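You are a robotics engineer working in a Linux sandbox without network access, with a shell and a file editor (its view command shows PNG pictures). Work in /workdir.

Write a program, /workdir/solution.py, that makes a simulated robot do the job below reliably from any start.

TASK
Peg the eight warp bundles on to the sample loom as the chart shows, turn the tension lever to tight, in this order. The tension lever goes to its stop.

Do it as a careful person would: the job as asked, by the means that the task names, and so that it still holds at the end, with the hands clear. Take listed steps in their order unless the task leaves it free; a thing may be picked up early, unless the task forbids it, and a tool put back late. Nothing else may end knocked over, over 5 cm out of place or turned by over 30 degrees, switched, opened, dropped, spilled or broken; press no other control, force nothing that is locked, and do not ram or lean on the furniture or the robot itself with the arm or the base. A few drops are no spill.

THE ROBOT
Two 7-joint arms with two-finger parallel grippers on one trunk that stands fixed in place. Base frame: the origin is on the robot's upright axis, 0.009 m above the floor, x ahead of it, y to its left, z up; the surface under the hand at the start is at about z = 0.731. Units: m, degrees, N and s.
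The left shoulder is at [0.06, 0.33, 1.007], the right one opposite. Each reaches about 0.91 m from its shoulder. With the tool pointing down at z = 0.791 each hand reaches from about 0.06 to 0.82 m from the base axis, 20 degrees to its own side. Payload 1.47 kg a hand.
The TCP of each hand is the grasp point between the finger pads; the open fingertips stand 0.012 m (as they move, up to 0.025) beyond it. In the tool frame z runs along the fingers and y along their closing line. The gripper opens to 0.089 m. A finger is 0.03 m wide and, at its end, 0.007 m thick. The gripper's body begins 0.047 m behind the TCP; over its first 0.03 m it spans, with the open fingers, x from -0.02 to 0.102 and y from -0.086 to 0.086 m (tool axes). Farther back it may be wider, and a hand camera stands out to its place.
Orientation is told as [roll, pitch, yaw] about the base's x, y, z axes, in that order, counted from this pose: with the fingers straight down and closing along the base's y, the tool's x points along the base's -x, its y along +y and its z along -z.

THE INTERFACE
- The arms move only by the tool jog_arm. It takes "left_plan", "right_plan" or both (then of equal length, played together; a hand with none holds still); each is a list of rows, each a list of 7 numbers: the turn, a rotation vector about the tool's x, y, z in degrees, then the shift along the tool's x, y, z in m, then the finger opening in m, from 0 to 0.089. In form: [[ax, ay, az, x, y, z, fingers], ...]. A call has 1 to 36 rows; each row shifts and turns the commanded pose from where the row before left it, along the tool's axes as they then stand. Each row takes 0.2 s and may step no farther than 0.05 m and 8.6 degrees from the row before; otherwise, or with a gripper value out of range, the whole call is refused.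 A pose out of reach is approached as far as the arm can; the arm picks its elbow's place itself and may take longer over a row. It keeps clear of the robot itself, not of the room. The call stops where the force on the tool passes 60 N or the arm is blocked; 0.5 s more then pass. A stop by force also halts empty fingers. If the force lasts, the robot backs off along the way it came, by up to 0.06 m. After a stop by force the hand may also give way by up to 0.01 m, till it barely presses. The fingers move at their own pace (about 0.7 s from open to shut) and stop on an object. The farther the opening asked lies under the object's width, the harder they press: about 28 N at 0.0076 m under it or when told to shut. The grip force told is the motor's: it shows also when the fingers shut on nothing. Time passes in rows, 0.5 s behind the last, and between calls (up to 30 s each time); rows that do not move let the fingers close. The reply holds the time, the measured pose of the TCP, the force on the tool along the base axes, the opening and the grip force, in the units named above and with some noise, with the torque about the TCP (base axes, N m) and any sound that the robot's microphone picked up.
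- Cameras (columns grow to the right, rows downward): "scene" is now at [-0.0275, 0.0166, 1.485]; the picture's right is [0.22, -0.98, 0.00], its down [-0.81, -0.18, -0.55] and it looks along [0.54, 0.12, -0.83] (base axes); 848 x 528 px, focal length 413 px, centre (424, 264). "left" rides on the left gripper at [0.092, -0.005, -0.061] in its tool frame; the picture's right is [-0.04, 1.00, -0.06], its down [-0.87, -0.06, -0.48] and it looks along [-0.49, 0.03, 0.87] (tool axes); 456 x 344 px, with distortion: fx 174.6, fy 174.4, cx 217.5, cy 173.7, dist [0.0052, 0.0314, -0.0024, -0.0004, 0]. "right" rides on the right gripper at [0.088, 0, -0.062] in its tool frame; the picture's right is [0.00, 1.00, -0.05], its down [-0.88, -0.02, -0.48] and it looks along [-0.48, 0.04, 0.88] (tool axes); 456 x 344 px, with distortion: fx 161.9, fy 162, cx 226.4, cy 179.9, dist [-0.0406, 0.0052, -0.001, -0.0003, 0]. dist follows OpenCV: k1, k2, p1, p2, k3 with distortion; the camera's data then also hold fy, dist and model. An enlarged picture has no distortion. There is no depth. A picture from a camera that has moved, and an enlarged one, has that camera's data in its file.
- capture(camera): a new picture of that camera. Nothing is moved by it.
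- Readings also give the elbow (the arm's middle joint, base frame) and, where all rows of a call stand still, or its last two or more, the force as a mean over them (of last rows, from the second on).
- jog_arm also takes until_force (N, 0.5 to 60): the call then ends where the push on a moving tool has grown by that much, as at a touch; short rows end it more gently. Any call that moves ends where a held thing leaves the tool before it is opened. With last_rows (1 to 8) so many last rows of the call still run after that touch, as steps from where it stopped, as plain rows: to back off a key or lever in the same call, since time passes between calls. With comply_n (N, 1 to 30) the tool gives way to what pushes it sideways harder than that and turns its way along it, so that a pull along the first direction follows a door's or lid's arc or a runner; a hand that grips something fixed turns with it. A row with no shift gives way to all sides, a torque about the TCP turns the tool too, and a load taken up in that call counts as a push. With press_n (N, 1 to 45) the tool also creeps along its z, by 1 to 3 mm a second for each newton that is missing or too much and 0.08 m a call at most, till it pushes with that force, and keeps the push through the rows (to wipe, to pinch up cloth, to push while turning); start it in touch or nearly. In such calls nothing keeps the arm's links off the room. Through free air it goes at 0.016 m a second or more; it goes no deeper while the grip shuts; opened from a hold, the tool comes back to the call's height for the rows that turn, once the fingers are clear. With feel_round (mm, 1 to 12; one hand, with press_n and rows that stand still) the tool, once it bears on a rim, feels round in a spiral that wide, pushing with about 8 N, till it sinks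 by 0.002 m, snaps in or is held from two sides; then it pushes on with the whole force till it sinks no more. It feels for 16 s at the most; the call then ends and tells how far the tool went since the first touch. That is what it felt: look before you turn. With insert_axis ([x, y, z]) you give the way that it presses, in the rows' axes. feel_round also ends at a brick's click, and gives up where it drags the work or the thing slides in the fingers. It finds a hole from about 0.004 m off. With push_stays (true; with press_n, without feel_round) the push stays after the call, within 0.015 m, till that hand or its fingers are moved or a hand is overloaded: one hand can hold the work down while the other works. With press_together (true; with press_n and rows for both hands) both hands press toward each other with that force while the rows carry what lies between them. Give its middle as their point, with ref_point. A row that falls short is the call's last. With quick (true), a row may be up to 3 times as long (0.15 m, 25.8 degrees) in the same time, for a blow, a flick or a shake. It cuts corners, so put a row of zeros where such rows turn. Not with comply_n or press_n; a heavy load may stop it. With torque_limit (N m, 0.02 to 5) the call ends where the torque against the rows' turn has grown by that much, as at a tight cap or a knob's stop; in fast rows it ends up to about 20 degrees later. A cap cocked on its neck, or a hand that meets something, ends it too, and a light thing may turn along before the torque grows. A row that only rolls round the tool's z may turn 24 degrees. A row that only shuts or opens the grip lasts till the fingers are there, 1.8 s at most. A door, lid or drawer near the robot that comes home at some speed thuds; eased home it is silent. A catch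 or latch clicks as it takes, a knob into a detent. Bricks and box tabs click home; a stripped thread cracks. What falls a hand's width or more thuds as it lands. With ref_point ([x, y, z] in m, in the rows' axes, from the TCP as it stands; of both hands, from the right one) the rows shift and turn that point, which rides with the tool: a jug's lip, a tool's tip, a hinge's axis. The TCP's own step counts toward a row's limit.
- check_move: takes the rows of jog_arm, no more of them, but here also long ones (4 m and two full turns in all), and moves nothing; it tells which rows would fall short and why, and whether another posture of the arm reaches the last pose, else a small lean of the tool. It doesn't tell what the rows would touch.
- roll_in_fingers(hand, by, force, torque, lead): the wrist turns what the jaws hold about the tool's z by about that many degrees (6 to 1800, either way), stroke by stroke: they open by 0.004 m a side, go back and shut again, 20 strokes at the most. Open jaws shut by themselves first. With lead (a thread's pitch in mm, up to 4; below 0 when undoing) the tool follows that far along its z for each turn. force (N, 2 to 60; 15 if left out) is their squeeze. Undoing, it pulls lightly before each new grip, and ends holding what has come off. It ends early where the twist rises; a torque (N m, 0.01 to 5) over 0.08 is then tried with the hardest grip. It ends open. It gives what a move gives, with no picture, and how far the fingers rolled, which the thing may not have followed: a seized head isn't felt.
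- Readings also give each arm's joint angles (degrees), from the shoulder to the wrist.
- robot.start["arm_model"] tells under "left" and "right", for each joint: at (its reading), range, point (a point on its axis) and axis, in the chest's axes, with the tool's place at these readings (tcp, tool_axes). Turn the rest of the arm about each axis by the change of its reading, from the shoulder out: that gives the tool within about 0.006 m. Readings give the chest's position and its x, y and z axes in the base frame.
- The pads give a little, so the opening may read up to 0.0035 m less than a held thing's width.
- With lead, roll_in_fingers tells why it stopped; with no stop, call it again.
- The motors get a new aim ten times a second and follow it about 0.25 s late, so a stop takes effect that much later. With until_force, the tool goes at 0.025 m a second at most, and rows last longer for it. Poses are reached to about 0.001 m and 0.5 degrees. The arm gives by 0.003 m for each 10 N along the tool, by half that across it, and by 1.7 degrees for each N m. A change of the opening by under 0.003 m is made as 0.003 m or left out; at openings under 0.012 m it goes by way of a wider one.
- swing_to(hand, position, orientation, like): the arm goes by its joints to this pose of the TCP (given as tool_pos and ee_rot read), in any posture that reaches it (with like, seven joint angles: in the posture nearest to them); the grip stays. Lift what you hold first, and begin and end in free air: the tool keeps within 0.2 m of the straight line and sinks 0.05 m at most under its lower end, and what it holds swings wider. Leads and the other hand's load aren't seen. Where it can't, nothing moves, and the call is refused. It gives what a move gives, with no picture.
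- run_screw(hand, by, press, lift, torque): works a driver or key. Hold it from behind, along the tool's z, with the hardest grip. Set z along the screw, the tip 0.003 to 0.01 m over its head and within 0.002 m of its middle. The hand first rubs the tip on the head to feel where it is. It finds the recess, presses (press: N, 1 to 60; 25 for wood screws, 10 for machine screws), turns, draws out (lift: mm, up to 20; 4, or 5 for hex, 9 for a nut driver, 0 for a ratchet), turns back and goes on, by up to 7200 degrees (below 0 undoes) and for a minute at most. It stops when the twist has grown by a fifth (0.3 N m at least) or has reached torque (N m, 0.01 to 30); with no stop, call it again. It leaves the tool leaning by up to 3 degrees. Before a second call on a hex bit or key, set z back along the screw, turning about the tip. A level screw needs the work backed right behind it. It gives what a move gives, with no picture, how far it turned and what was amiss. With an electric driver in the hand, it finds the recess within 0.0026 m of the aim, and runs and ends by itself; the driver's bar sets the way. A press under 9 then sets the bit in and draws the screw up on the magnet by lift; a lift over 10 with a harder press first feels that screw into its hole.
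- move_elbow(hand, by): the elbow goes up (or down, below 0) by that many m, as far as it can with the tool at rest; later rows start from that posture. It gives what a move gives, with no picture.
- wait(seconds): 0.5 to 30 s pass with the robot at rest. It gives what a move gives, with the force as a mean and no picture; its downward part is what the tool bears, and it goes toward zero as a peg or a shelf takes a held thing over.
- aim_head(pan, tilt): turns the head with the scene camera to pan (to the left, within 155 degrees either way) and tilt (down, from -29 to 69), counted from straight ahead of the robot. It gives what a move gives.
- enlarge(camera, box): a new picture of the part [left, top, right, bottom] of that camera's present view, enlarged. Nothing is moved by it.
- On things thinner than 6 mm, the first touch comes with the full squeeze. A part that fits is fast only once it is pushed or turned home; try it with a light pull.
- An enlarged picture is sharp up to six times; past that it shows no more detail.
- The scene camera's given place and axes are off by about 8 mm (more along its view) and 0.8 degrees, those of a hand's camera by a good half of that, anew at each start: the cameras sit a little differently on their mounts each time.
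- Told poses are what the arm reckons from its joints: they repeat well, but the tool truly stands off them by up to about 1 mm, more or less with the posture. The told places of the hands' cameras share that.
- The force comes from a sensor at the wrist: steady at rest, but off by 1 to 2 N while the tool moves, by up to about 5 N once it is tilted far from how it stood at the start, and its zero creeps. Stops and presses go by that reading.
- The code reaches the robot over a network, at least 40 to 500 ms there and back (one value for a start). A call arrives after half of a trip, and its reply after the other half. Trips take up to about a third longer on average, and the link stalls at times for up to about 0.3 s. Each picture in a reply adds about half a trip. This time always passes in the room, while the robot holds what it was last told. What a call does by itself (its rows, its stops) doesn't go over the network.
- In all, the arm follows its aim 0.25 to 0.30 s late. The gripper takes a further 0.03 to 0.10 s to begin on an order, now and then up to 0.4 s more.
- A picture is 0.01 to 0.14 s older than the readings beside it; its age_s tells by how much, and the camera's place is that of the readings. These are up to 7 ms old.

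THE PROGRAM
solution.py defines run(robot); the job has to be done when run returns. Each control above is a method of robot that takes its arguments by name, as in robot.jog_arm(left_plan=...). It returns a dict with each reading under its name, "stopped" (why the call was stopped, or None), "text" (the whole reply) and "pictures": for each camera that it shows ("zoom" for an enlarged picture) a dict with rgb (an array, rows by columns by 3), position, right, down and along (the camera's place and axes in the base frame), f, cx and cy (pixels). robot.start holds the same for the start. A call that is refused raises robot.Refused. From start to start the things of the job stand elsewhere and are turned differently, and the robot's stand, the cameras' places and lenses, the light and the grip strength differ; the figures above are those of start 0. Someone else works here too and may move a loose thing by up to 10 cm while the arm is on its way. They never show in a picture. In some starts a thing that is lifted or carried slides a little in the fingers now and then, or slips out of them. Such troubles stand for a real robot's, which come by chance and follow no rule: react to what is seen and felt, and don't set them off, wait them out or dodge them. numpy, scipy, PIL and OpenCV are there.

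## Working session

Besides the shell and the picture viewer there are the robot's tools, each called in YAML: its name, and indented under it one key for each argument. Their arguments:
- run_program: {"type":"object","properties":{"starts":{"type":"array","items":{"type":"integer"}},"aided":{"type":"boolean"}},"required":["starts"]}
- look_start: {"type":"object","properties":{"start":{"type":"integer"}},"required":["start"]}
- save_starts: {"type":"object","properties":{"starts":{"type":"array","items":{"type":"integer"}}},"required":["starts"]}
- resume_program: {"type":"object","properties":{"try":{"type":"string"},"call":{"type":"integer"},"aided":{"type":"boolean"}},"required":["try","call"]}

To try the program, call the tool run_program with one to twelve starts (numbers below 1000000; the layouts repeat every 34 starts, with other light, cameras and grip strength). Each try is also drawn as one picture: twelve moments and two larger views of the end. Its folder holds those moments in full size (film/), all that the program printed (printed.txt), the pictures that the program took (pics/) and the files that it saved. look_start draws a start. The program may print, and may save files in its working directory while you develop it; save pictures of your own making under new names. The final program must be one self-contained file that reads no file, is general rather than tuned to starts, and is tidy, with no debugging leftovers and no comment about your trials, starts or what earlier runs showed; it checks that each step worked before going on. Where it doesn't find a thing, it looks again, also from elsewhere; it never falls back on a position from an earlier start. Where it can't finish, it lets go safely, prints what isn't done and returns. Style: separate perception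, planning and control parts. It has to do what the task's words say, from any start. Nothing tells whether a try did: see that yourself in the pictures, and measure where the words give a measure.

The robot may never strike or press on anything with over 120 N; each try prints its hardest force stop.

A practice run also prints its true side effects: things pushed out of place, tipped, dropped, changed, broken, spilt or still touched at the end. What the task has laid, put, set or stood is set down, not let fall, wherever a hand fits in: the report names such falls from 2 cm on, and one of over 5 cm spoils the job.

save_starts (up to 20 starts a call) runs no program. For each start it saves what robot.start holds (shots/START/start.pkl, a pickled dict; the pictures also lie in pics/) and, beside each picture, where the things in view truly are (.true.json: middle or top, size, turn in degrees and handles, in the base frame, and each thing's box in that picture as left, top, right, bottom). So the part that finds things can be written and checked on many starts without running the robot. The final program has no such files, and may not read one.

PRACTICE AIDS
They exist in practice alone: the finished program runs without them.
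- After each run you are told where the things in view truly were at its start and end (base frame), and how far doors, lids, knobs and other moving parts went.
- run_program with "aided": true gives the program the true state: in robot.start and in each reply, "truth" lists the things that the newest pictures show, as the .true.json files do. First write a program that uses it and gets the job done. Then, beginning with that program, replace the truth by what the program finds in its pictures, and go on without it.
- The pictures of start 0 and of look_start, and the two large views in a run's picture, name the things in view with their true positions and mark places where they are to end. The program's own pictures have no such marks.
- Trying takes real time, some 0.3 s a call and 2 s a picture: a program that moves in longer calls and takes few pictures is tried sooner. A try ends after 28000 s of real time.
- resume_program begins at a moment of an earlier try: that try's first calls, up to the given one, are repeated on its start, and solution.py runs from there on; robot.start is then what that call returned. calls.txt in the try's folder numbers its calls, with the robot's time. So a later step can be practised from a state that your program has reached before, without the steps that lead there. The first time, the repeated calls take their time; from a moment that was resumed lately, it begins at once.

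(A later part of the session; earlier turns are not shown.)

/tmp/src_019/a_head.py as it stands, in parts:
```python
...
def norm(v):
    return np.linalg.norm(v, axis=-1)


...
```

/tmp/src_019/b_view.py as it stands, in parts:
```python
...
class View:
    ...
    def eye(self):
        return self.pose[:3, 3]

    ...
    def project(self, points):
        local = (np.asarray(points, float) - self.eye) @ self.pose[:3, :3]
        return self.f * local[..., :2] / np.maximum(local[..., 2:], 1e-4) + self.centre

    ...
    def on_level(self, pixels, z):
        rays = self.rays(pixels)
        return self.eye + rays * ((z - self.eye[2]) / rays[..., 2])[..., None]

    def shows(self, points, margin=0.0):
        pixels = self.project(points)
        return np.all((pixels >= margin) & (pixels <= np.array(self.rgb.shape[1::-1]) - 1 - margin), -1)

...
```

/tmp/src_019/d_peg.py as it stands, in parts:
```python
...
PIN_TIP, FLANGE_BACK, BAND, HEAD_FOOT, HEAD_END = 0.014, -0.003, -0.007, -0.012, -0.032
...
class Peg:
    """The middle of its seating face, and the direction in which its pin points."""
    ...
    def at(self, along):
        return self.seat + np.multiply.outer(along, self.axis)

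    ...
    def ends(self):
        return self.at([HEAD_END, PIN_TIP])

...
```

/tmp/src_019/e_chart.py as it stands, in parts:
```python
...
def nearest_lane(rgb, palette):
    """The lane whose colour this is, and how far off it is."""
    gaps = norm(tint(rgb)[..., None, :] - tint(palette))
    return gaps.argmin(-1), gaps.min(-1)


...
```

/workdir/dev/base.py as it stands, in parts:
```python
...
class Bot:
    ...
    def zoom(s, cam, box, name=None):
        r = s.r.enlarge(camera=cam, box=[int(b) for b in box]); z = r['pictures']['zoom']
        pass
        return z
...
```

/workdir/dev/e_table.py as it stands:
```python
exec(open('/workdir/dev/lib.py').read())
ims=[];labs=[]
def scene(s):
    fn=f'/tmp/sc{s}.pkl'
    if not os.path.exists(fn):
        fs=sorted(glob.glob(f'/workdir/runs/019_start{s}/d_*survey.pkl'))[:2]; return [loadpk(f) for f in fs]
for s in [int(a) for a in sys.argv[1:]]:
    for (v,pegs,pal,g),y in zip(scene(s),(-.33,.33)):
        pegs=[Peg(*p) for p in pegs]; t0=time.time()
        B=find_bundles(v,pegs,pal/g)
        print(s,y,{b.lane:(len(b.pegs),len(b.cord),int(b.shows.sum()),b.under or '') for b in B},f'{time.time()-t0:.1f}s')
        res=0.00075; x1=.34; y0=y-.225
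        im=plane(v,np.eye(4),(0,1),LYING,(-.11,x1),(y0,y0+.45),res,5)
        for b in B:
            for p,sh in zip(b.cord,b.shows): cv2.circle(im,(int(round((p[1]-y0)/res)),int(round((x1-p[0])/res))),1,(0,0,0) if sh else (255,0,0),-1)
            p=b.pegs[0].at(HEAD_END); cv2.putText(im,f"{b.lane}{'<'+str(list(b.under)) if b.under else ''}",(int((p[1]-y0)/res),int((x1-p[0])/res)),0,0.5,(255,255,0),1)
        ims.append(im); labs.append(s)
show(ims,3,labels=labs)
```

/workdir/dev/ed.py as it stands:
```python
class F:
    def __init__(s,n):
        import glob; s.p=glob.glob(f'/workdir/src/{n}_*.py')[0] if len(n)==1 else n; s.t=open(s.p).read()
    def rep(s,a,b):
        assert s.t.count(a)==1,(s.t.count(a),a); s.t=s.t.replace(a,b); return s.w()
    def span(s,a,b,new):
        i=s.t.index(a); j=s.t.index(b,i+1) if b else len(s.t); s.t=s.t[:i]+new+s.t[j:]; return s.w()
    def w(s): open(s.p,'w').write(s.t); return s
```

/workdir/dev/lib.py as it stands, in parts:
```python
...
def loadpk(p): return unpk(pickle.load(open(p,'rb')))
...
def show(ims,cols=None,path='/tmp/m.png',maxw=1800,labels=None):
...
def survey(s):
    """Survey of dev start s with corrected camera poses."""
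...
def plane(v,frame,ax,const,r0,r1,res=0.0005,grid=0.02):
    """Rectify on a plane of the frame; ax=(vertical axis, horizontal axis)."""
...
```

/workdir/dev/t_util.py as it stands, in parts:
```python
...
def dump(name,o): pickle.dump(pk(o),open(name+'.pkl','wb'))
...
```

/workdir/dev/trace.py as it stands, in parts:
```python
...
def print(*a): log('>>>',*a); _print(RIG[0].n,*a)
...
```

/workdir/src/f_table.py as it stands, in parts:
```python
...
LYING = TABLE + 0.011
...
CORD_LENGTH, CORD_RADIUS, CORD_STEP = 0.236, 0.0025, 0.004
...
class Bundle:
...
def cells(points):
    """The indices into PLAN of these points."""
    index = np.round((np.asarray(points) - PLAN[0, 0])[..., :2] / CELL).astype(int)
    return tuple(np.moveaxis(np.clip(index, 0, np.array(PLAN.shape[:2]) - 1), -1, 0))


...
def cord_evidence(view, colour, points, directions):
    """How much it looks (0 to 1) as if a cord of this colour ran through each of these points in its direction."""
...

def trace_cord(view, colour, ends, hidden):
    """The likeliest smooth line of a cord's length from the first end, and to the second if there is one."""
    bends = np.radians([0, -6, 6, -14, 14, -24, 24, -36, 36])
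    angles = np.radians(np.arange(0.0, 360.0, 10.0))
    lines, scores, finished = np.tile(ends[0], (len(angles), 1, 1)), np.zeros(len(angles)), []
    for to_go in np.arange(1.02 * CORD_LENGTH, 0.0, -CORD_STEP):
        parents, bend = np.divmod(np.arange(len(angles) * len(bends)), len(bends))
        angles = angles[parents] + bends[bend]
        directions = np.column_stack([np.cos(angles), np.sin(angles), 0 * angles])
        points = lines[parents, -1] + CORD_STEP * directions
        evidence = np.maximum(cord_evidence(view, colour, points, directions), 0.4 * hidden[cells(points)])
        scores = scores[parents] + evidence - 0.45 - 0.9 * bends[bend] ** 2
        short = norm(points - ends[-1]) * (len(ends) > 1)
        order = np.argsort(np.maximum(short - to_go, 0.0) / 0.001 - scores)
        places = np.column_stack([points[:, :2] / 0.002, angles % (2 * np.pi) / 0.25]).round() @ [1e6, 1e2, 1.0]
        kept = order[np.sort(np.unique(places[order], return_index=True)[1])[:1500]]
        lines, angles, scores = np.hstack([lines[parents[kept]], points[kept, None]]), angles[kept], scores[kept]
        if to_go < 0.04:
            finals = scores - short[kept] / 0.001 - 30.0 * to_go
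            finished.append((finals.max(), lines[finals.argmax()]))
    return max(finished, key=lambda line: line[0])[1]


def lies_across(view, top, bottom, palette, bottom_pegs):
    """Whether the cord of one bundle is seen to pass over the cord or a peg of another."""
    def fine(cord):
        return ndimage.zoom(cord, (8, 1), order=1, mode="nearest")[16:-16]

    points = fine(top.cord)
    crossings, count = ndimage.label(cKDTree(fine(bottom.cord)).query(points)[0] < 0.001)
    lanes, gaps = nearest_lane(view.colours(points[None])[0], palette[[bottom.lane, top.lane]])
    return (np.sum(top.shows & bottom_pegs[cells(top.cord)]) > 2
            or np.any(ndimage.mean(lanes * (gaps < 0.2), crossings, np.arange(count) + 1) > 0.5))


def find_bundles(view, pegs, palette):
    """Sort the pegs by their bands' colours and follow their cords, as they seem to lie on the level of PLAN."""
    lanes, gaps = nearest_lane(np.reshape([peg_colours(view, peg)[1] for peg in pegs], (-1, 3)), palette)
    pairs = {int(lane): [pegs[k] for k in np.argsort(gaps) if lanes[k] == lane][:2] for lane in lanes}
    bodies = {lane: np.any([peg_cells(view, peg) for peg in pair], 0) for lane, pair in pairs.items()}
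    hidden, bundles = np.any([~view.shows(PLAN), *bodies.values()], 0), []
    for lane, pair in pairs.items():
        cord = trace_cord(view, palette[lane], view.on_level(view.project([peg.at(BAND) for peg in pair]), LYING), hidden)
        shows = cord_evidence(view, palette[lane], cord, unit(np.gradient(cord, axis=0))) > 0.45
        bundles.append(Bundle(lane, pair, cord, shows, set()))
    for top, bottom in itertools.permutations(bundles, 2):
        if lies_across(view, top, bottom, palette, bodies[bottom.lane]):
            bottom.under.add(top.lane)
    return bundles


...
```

View /tmp/m.png

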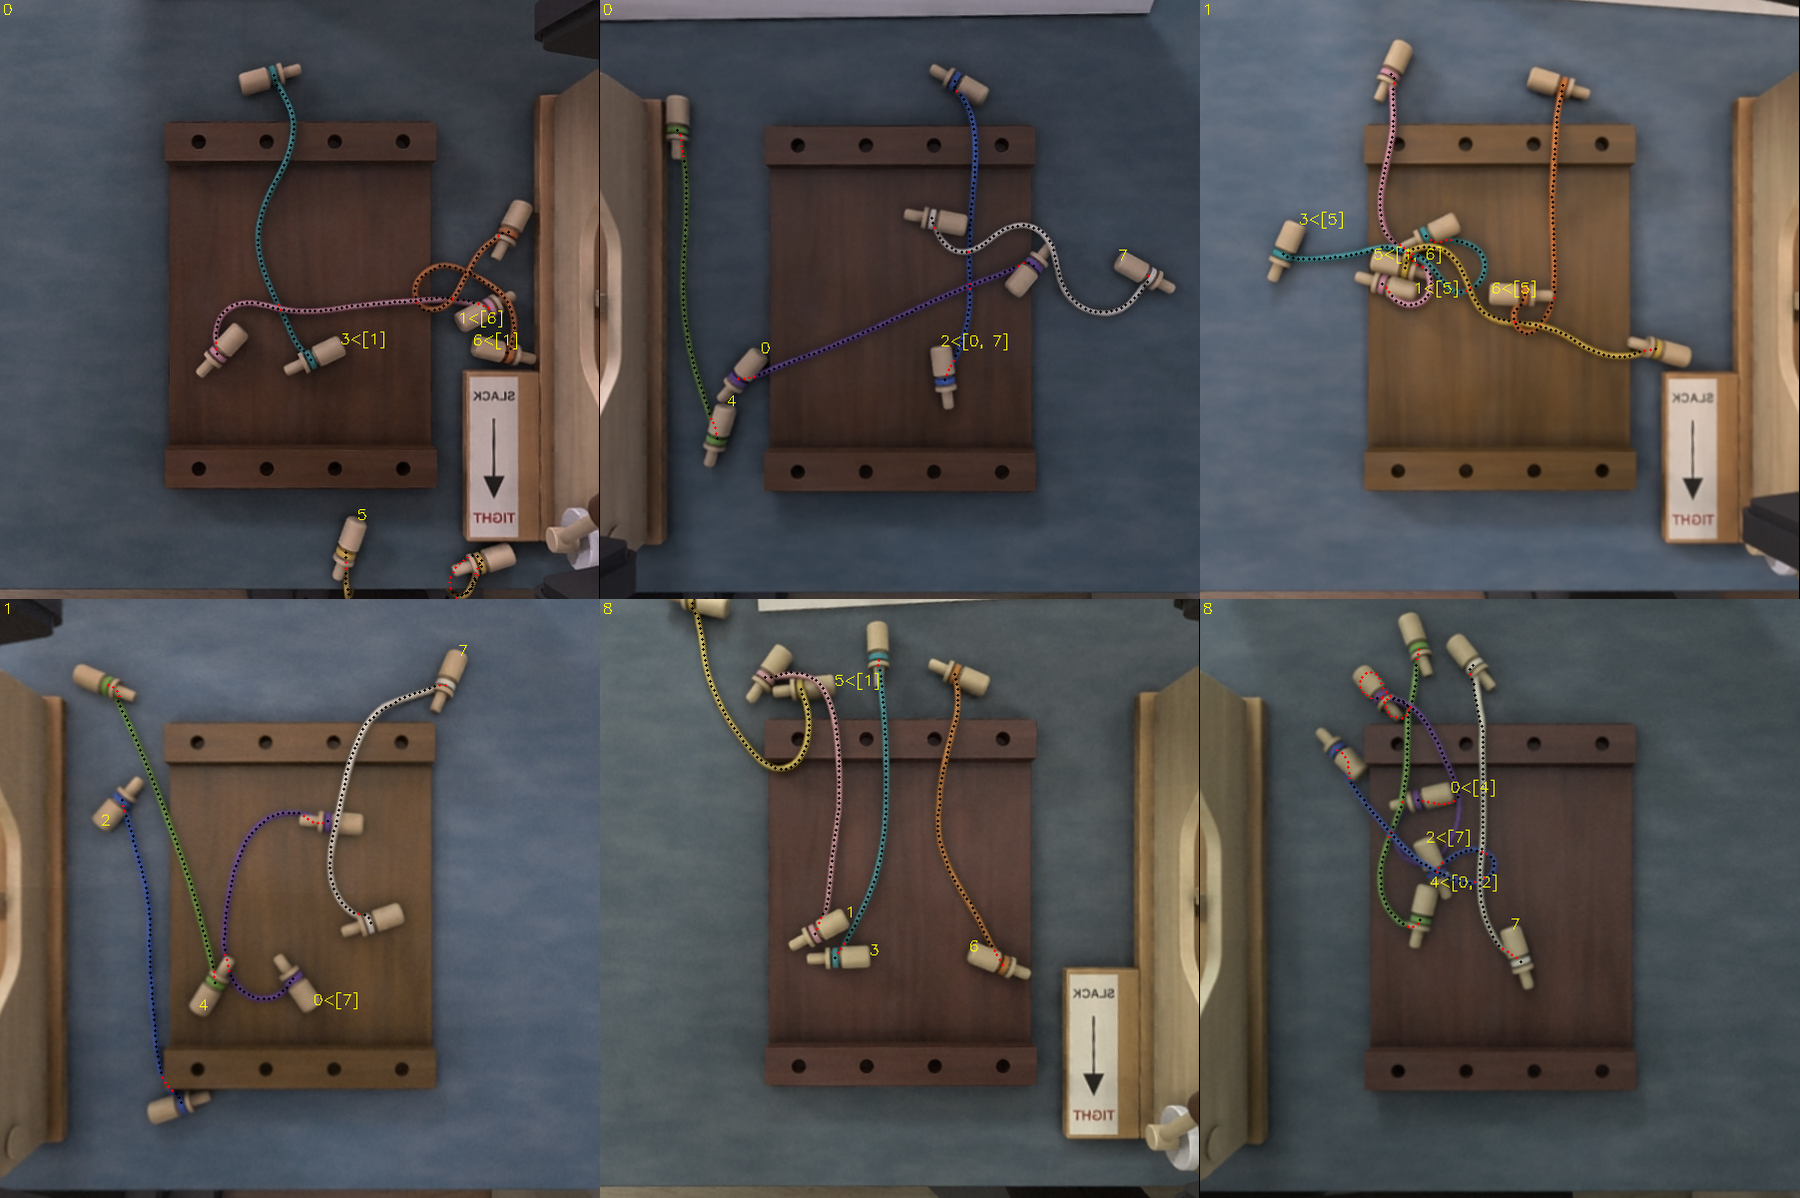

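```bash
cd /workdir && python3 - <<'EOF'
exec(open('dev/ed.py').read())
f=F('f')
f.rep("0.4 * hidden[cells(points)]","0.25 * hidden[cells(points)]")
f.rep("def lies_across(view, top, bottom, palette, bottom_pegs):","def lies_across(view, top, bottom, bottom_pegs):")
f.rep("""    points = fine(top.cord)
""","""    points = fine(top.cord)
    colours = np.array([np.median(view.colours(bundle.cord[None])[0], 0) for bundle in (bottom, top)])
""")
f.rep("palette[[bottom.lane, top.lane]])","colours)")
f.rep("lies_across(view, top, bottom, palette, bodies","lies_across(view, top, bottom, bodies")
f.rep("        order = np.argsort(np.maximum(short - to_go, 0.0) / 0.001 - scores)\n","""        scores -= 1.5 * (np.sum(norm(lines[parents] - points[:, None]) < 0.0025, 1) > 0) * evidence
        order = np.argsort(np.maximum(short - to_go, 0.0) / 0.001 - scores)
""")
f.rep("""        evidence = np.maximum(cord_evidence(view, colour, points, directions), 0.25 * hidden[cells(points)])
        scores = scores[parents] + evidence - 0.45 - 0.9 * bends[bend] ** 2
""","""        evidence = np.maximum(cord_evidence(view, colour, points, directions), 0.25 * hidden[cells(points)])
        is_new = norm(lines[parents] - points[:, None]).min(1) > CORD_RADIUS
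        scores = scores[parents] + is_new * evidence - 0.45 - 0.9 * bends[bend] ** 2
""")
f.rep("        scores -= 1.5 * (np.sum(norm(lines[parents] - points[:, None]) < 0.0025, 1) > 0) * evidence\n","")
EOF
rm -f /tmp/m.png; python3 dev/e_table.py 1 2 3 5 9 10; python3 dev/e_table.py 8 4 11
```

```text
1 -0.33 {3: (2, 59, 49, {5}), 6: (2, 59, 57, {5}), 5: (2, 59, 56, {1, 6}), 1: (2, 57, 47, {5})} 5.1s
1 0.33 {7: (2, 60, 58, ''), 0: (2, 60, 51, {7}), 4: (2, 61, 54, ''), 2: (2, 60, 54, '')} 5.2s
2 -0.33 {3: (2, 60, 52, ''), 5: (2, 59, 58, {6}), 6: (2, 59, 59, ''), 1: (2, 60, 58, {5, 6})} 5.2s
2 0.33 {2: (2, 59, 53, ''), 4: (2, 59, 56, ''), 7: (2, 59, 56, ''), 0: (2, 59, 49, '')} 5.1s
3 -0.33 {6: (2, 60, 59, ''), 1: (2, 60, 57, ''), 5: (2, 58, 55, ''), 3: (2, 58, 46, '')} 5.3s
3 0.33 {0: (2, 59, 55, ''), 7: (2, 59, 59, ''), 4: (2, 57, 56, ''), 2: (2, 59, 52, {0})} 5.3s
5 -0.33 {1: (2, 61, 56, ''), 5: (2, 61, 61, ''), 6: (2, 58, 58, ''), 3: (2, 57, 56, '')} 5.4s
5 0.33 {0: (2, 59, 52, ''), 7: (2, 60, 53, ''), 2: (2, 60, 53, {7}), 4: (2, 58, 55, '')} 5.3s
9 -0.33 {6: (2, 59, 56, {5}), 5: (2, 60, 60, ''), 3: (2, 59, 56, {5}), 1: (2, 56, 53, '')} 5.5s
9 0.33 {0: (2, 59, 56, ''), 2: (2, 59, 52, ''), 4: (2, 61, 48, {7}), 7: (2, 59, 57, '')} 5.5s
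10 -0.33 {6: (2, 60, 58, {3}), 3: (2, 59, 57, ''), 5: (2, 61, 61, ''), 1: (2, 58, 50, '')} 5.4s
10 0.33 {0: (2, 58, 56, {2}), 7: (2, 59, 48, ''), 2: (2, 60, 59, {0, 7}), 4: (2, 61, 56, '')} 5.3s
8 -0.33 {1: (2, 61, 59, ''), 3: (2, 59, 54, ''), 6: (2, 59, 57, ''), 5: (2, 57, 57, {1})} 5.5s
8 0.33 {4: (2, 58, 50, {0, 2}), 2: (2, 60, 28, ''), 7: (2, 60, 55, ''), 0: (2, 54, 29, {4})} 5.5s
4 -0.33 {3: (2, 59, 56, ''), 6: (2, 60, 57, ''), 1: (2, 61, 51, ''), 5: (1, 62, 35, '')} 5.6s
4 0.33 {2: (2, 59, 49, {0}), 0: (2, 60, 45, {2}), 7: (2, 60, 56, {0, 2}), 4: (2, 58, 50, '')} 5.5s
11 -0.33 {6: (2, 60, 53, ''), 3: (2, 58, 53, ''), 5: (2, 60, 56, ''), 1: (2, 58, 55, '')} 5.5s
11 0.33 {4: (2, 61, 59, ''), 2: (1, 53, 35, ''), 0: (2, 60, 48, {4}), 7: (2, 59, 47, {4})} 5.6s
```

View /tmp/m.png

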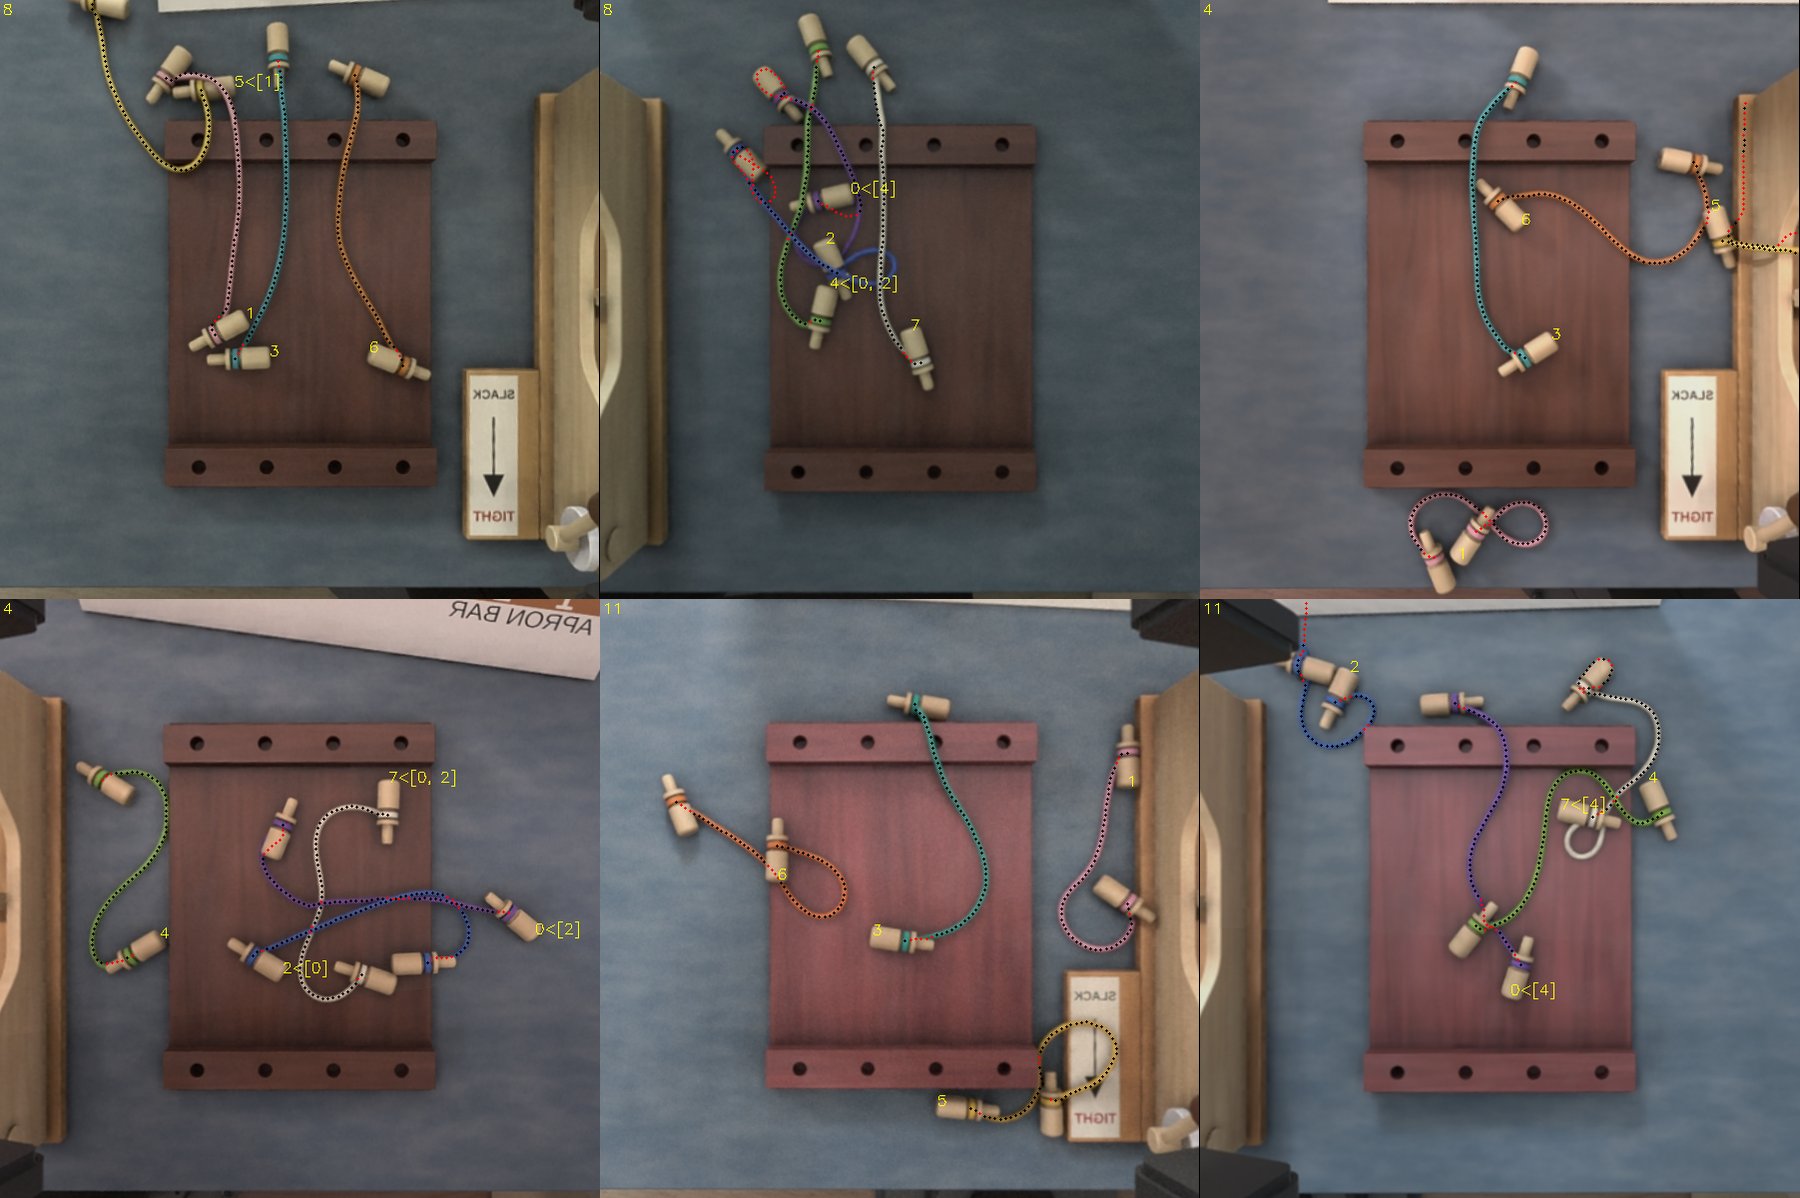

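```bash
cd /workdir && python3 - <<'EOF'
exec(open('dev/ed.py').read())
f=F('f')
f.span('def trace_cord(','def lies_across(','''def trace_cord(view, colour, ends, hidden):
    """The score and points of the likeliest smooth line of a cord's length from the first end, and to a second if given."""
    bends = np.radians([0, -6, 6, -14, 14, -24, 24, -36, 36])
    angles = np.radians(np.arange(0.0, 360.0, 10.0))
    lines, scores, finished = np.tile(ends[0], (len(angles), 1, 1)), np.zeros(len(angles)), []
    for to_go in np.arange(1.02 * CORD_LENGTH, 0.0, -CORD_STEP):
        parents, bend = np.divmod(np.arange(len(angles) * len(bends)), len(bends))
        is_new = norm(lines[:, :-1] - lines[:, -1:]).min(1, initial=1.0) > CORD_RADIUS
        angles = angles[parents] + bends[bend]
        directions = np.column_stack([np.cos(angles), np.sin(angles), 0 * angles])
        points = lines[parents, -1] + CORD_STEP * directions
        evidence, is_hidden = cord_evidence(view, colour, points, directions), hidden[cells(points)]
        evidence[is_hidden] = np.clip(evidence[is_hidden], 0.25, 0.5)
        scores = scores[parents] + is_new[parents] * evidence - 0.45 - 0.9 * bends[bend] ** 2
        short = norm(points - ends[-1]) * (len(ends) > 1)
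        order = np.argsort(np.maximum(short - to_go, 0.0) / 0.001 - scores)
        places = np.column_stack([points[:, :2] / 0.004, angles % (2 * np.pi) / 0.45]).round() @ [1e6, 1e2, 1.0]
        kept = order[np.sort(np.unique(places[order], return_index=True)[1])[:1200]]
        lines, angles, scores = np.hstack([lines[parents[kept]], points[kept, None]]), angles[kept], scores[kept]
        if to_go < 0.04:
            finals = scores - short[kept] / 0.001 - 30.0 * to_go
            finished.append((finals.max(), lines[finals.argmax()]))
    return max(finished, key=lambda line: line[0])


''')
f.rep("""        cord = trace_cord(view, palette[lane], view.on_level(view.project([peg.at(BAND) for peg in pair]), LYING), hidden)
""","""        ends = view.on_level(view.project([peg.at(BAND) for peg in pair]), LYING)
        _, cord = max((trace_cord(view, palette[lane], way, hidden) for way in itertools.permutations(ends)),
                      key=lambda line: line[0])
""")
EOF
cat > /tmp/a.py <<'EOF'
exec(open('/workdir/dev/lib.py').read())
ims=[];labs=[]
for s in range(12):
    fs=sorted(glob.glob(f'/workdir/runs/019_start{s}/d_*survey.pkl'))[:2]; out=[]
    for f in fs:
        v,pegs,pal,g=loadpk(f); B=find_bundles(v,[Peg(*p) for p in pegs],pal/g); out.append([(b.lane,[(p.seat,p.axis) for p in b.pegs],b.cord,b.shows,b.under) for b in B])
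        print(s,{b.lane:(len(b.pegs),len(b.cord)-int(b.shows.sum()),b.under or '') for b in B},end=' ')
        fine=lambda c:ndimage.zoom(c,(8,1),order=1,mode='nearest')[16:-16]
        for a,b in itertools.combinations(B,2):
            P=fine(a.cord); cr,n=ndimage.label(cKDTree(fine(b.cord)).query(P)[0]<0.001)
            col=np.array([np.median(v.colours(x.cord[None])[0],0) for x in (b,a)]); l,gp=nearest_lane(v.colours(P[None])[0],col)
            for k in range(1,n+1):
                c=P[cr==k].mean(0); ims.append(plane(v,np.eye(4),(0,1),LYING,(c[0]-.015,c[0]+.015),(c[1]-.015,c[1]+.015),0.0002,5)); N='purple pink blue teal green yellow orange white'.split()
                labs.append(f'{s} {N[a.lane]} {np.mean(l[cr==k]):.1f} {np.mean(gp[cr==k]):.2f}')
    print(); pickle.dump(out,open(f'/tmp/B{s}.pkl','wb'))
show(ims,11,labels=labs)
EOF
rm -f /tmp/m.png; time python3 /tmp/a.py
```

```text
0 {6: (2, 3, {1}), 3: (2, 2, {1}), 5: (2, 35, ''), 1: (2, 4, {6})} 0 {7: (2, 3, ''), 2: (2, 9, {0, 7}), 4: (2, 9, ''), 0: (2, 7, '')} 
1 {3: (2, 10, {5}), 6: (2, 2, {5}), 5: (2, 5, {6}), 1: (2, 10, {3, 5})} 1 {7: (2, 2, ''), 0: (2, 9, {7}), 4: (2, 7, ''), 2: (2, 6, '')} 
2 {3: (2, 9, ''), 5: (2, 1, {6}), 6: (2, 1, ''), 1: (2, 5, {5, 6})} 2 {2: (2, 6, ''), 4: (2, 3, ''), 7: (2, 5, ''), 0: (2, 11, '')} 
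3 {6: (2, 1, ''), 1: (2, 3, ''), 5: (2, 3, ''), 3: (2, 14, '')} 3 {0: (2, 4, ''), 7: (2, 0, ''), 4: (2, 1, ''), 2: (2, 6, {0})} 
4 {3: (2, 3, ''), 6: (2, 3, ''), 1: (2, 9, ''), 5: (1, 27, '')} 4 {2: (2, 11, {0}), 0: (2, 13, {2}), 7: (2, 2, {0, 2}), 4: (2, 9, '')} 
5 {1: (2, 4, ''), 5: (2, 1, ''), 6: (2, 0, ''), 3: (2, 0, '')} 5 {0: (2, 6, ''), 7: (2, 3, ''), 2: (2, 10, {7}), 4: (2, 4, '')} 
6 {5: (2, 5, {1}), 1: (2, 8, ''), 3: (2, 9, {5}), 6: (2, 5, '')} 6 {0: (1, 8, {4}), 4: (2, 4, ''), 2: (2, 1, ''), 7: (2, 9, '')} 
7 {3: (2, 2, ''), 6: (2, 3, ''), 5: (2, 6, {1}), 1: (2, 0, '')} 7 {4: (2, 3, ''), 2: (2, 10, {7}), 0: (2, 16, {2, 7}), 7: (2, 0, '')} 
8 {1: (2, 2, ''), 3: (2, 4, ''), 6: (2, 3, ''), 5: (2, 1, {1})} 8 {4: (2, 8, {0, 2}), 2: (2, 15, {7}), 7: (2, 5, ''), 0: (2, 19, {2})} 
9 {6: (2, 5, {5}), 5: (2, 0, ''), 3: (2, 3, {5}), 1: (2, 2, '')} 9 {0: (2, 3, ''), 2: (2, 8, ''), 4: (2, 12, ''), 7: (2, 1, '')} 
10 {6: (2, 2, {3}), 3: (2, 1, ''), 5: (2, 0, ''), 1: (2, 7, '')} 10 {0: (2, 3, {2}), 7: (2, 13, ''), 2: (2, 2, {0, 7}), 4: (2, 6, '')} 
11 {6: (2, 7, ''), 3: (2, 4, ''), 5: (2, 4, ''), 1: (2, 2, '')} 11 {4: (2, 2, ''), 2: (1, 19, ''), 0: (2, 9, {4}), 7: (2, 9, {4})} 
real	1m50.176s
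user	1m49.588s
sys	0m0.470s
```

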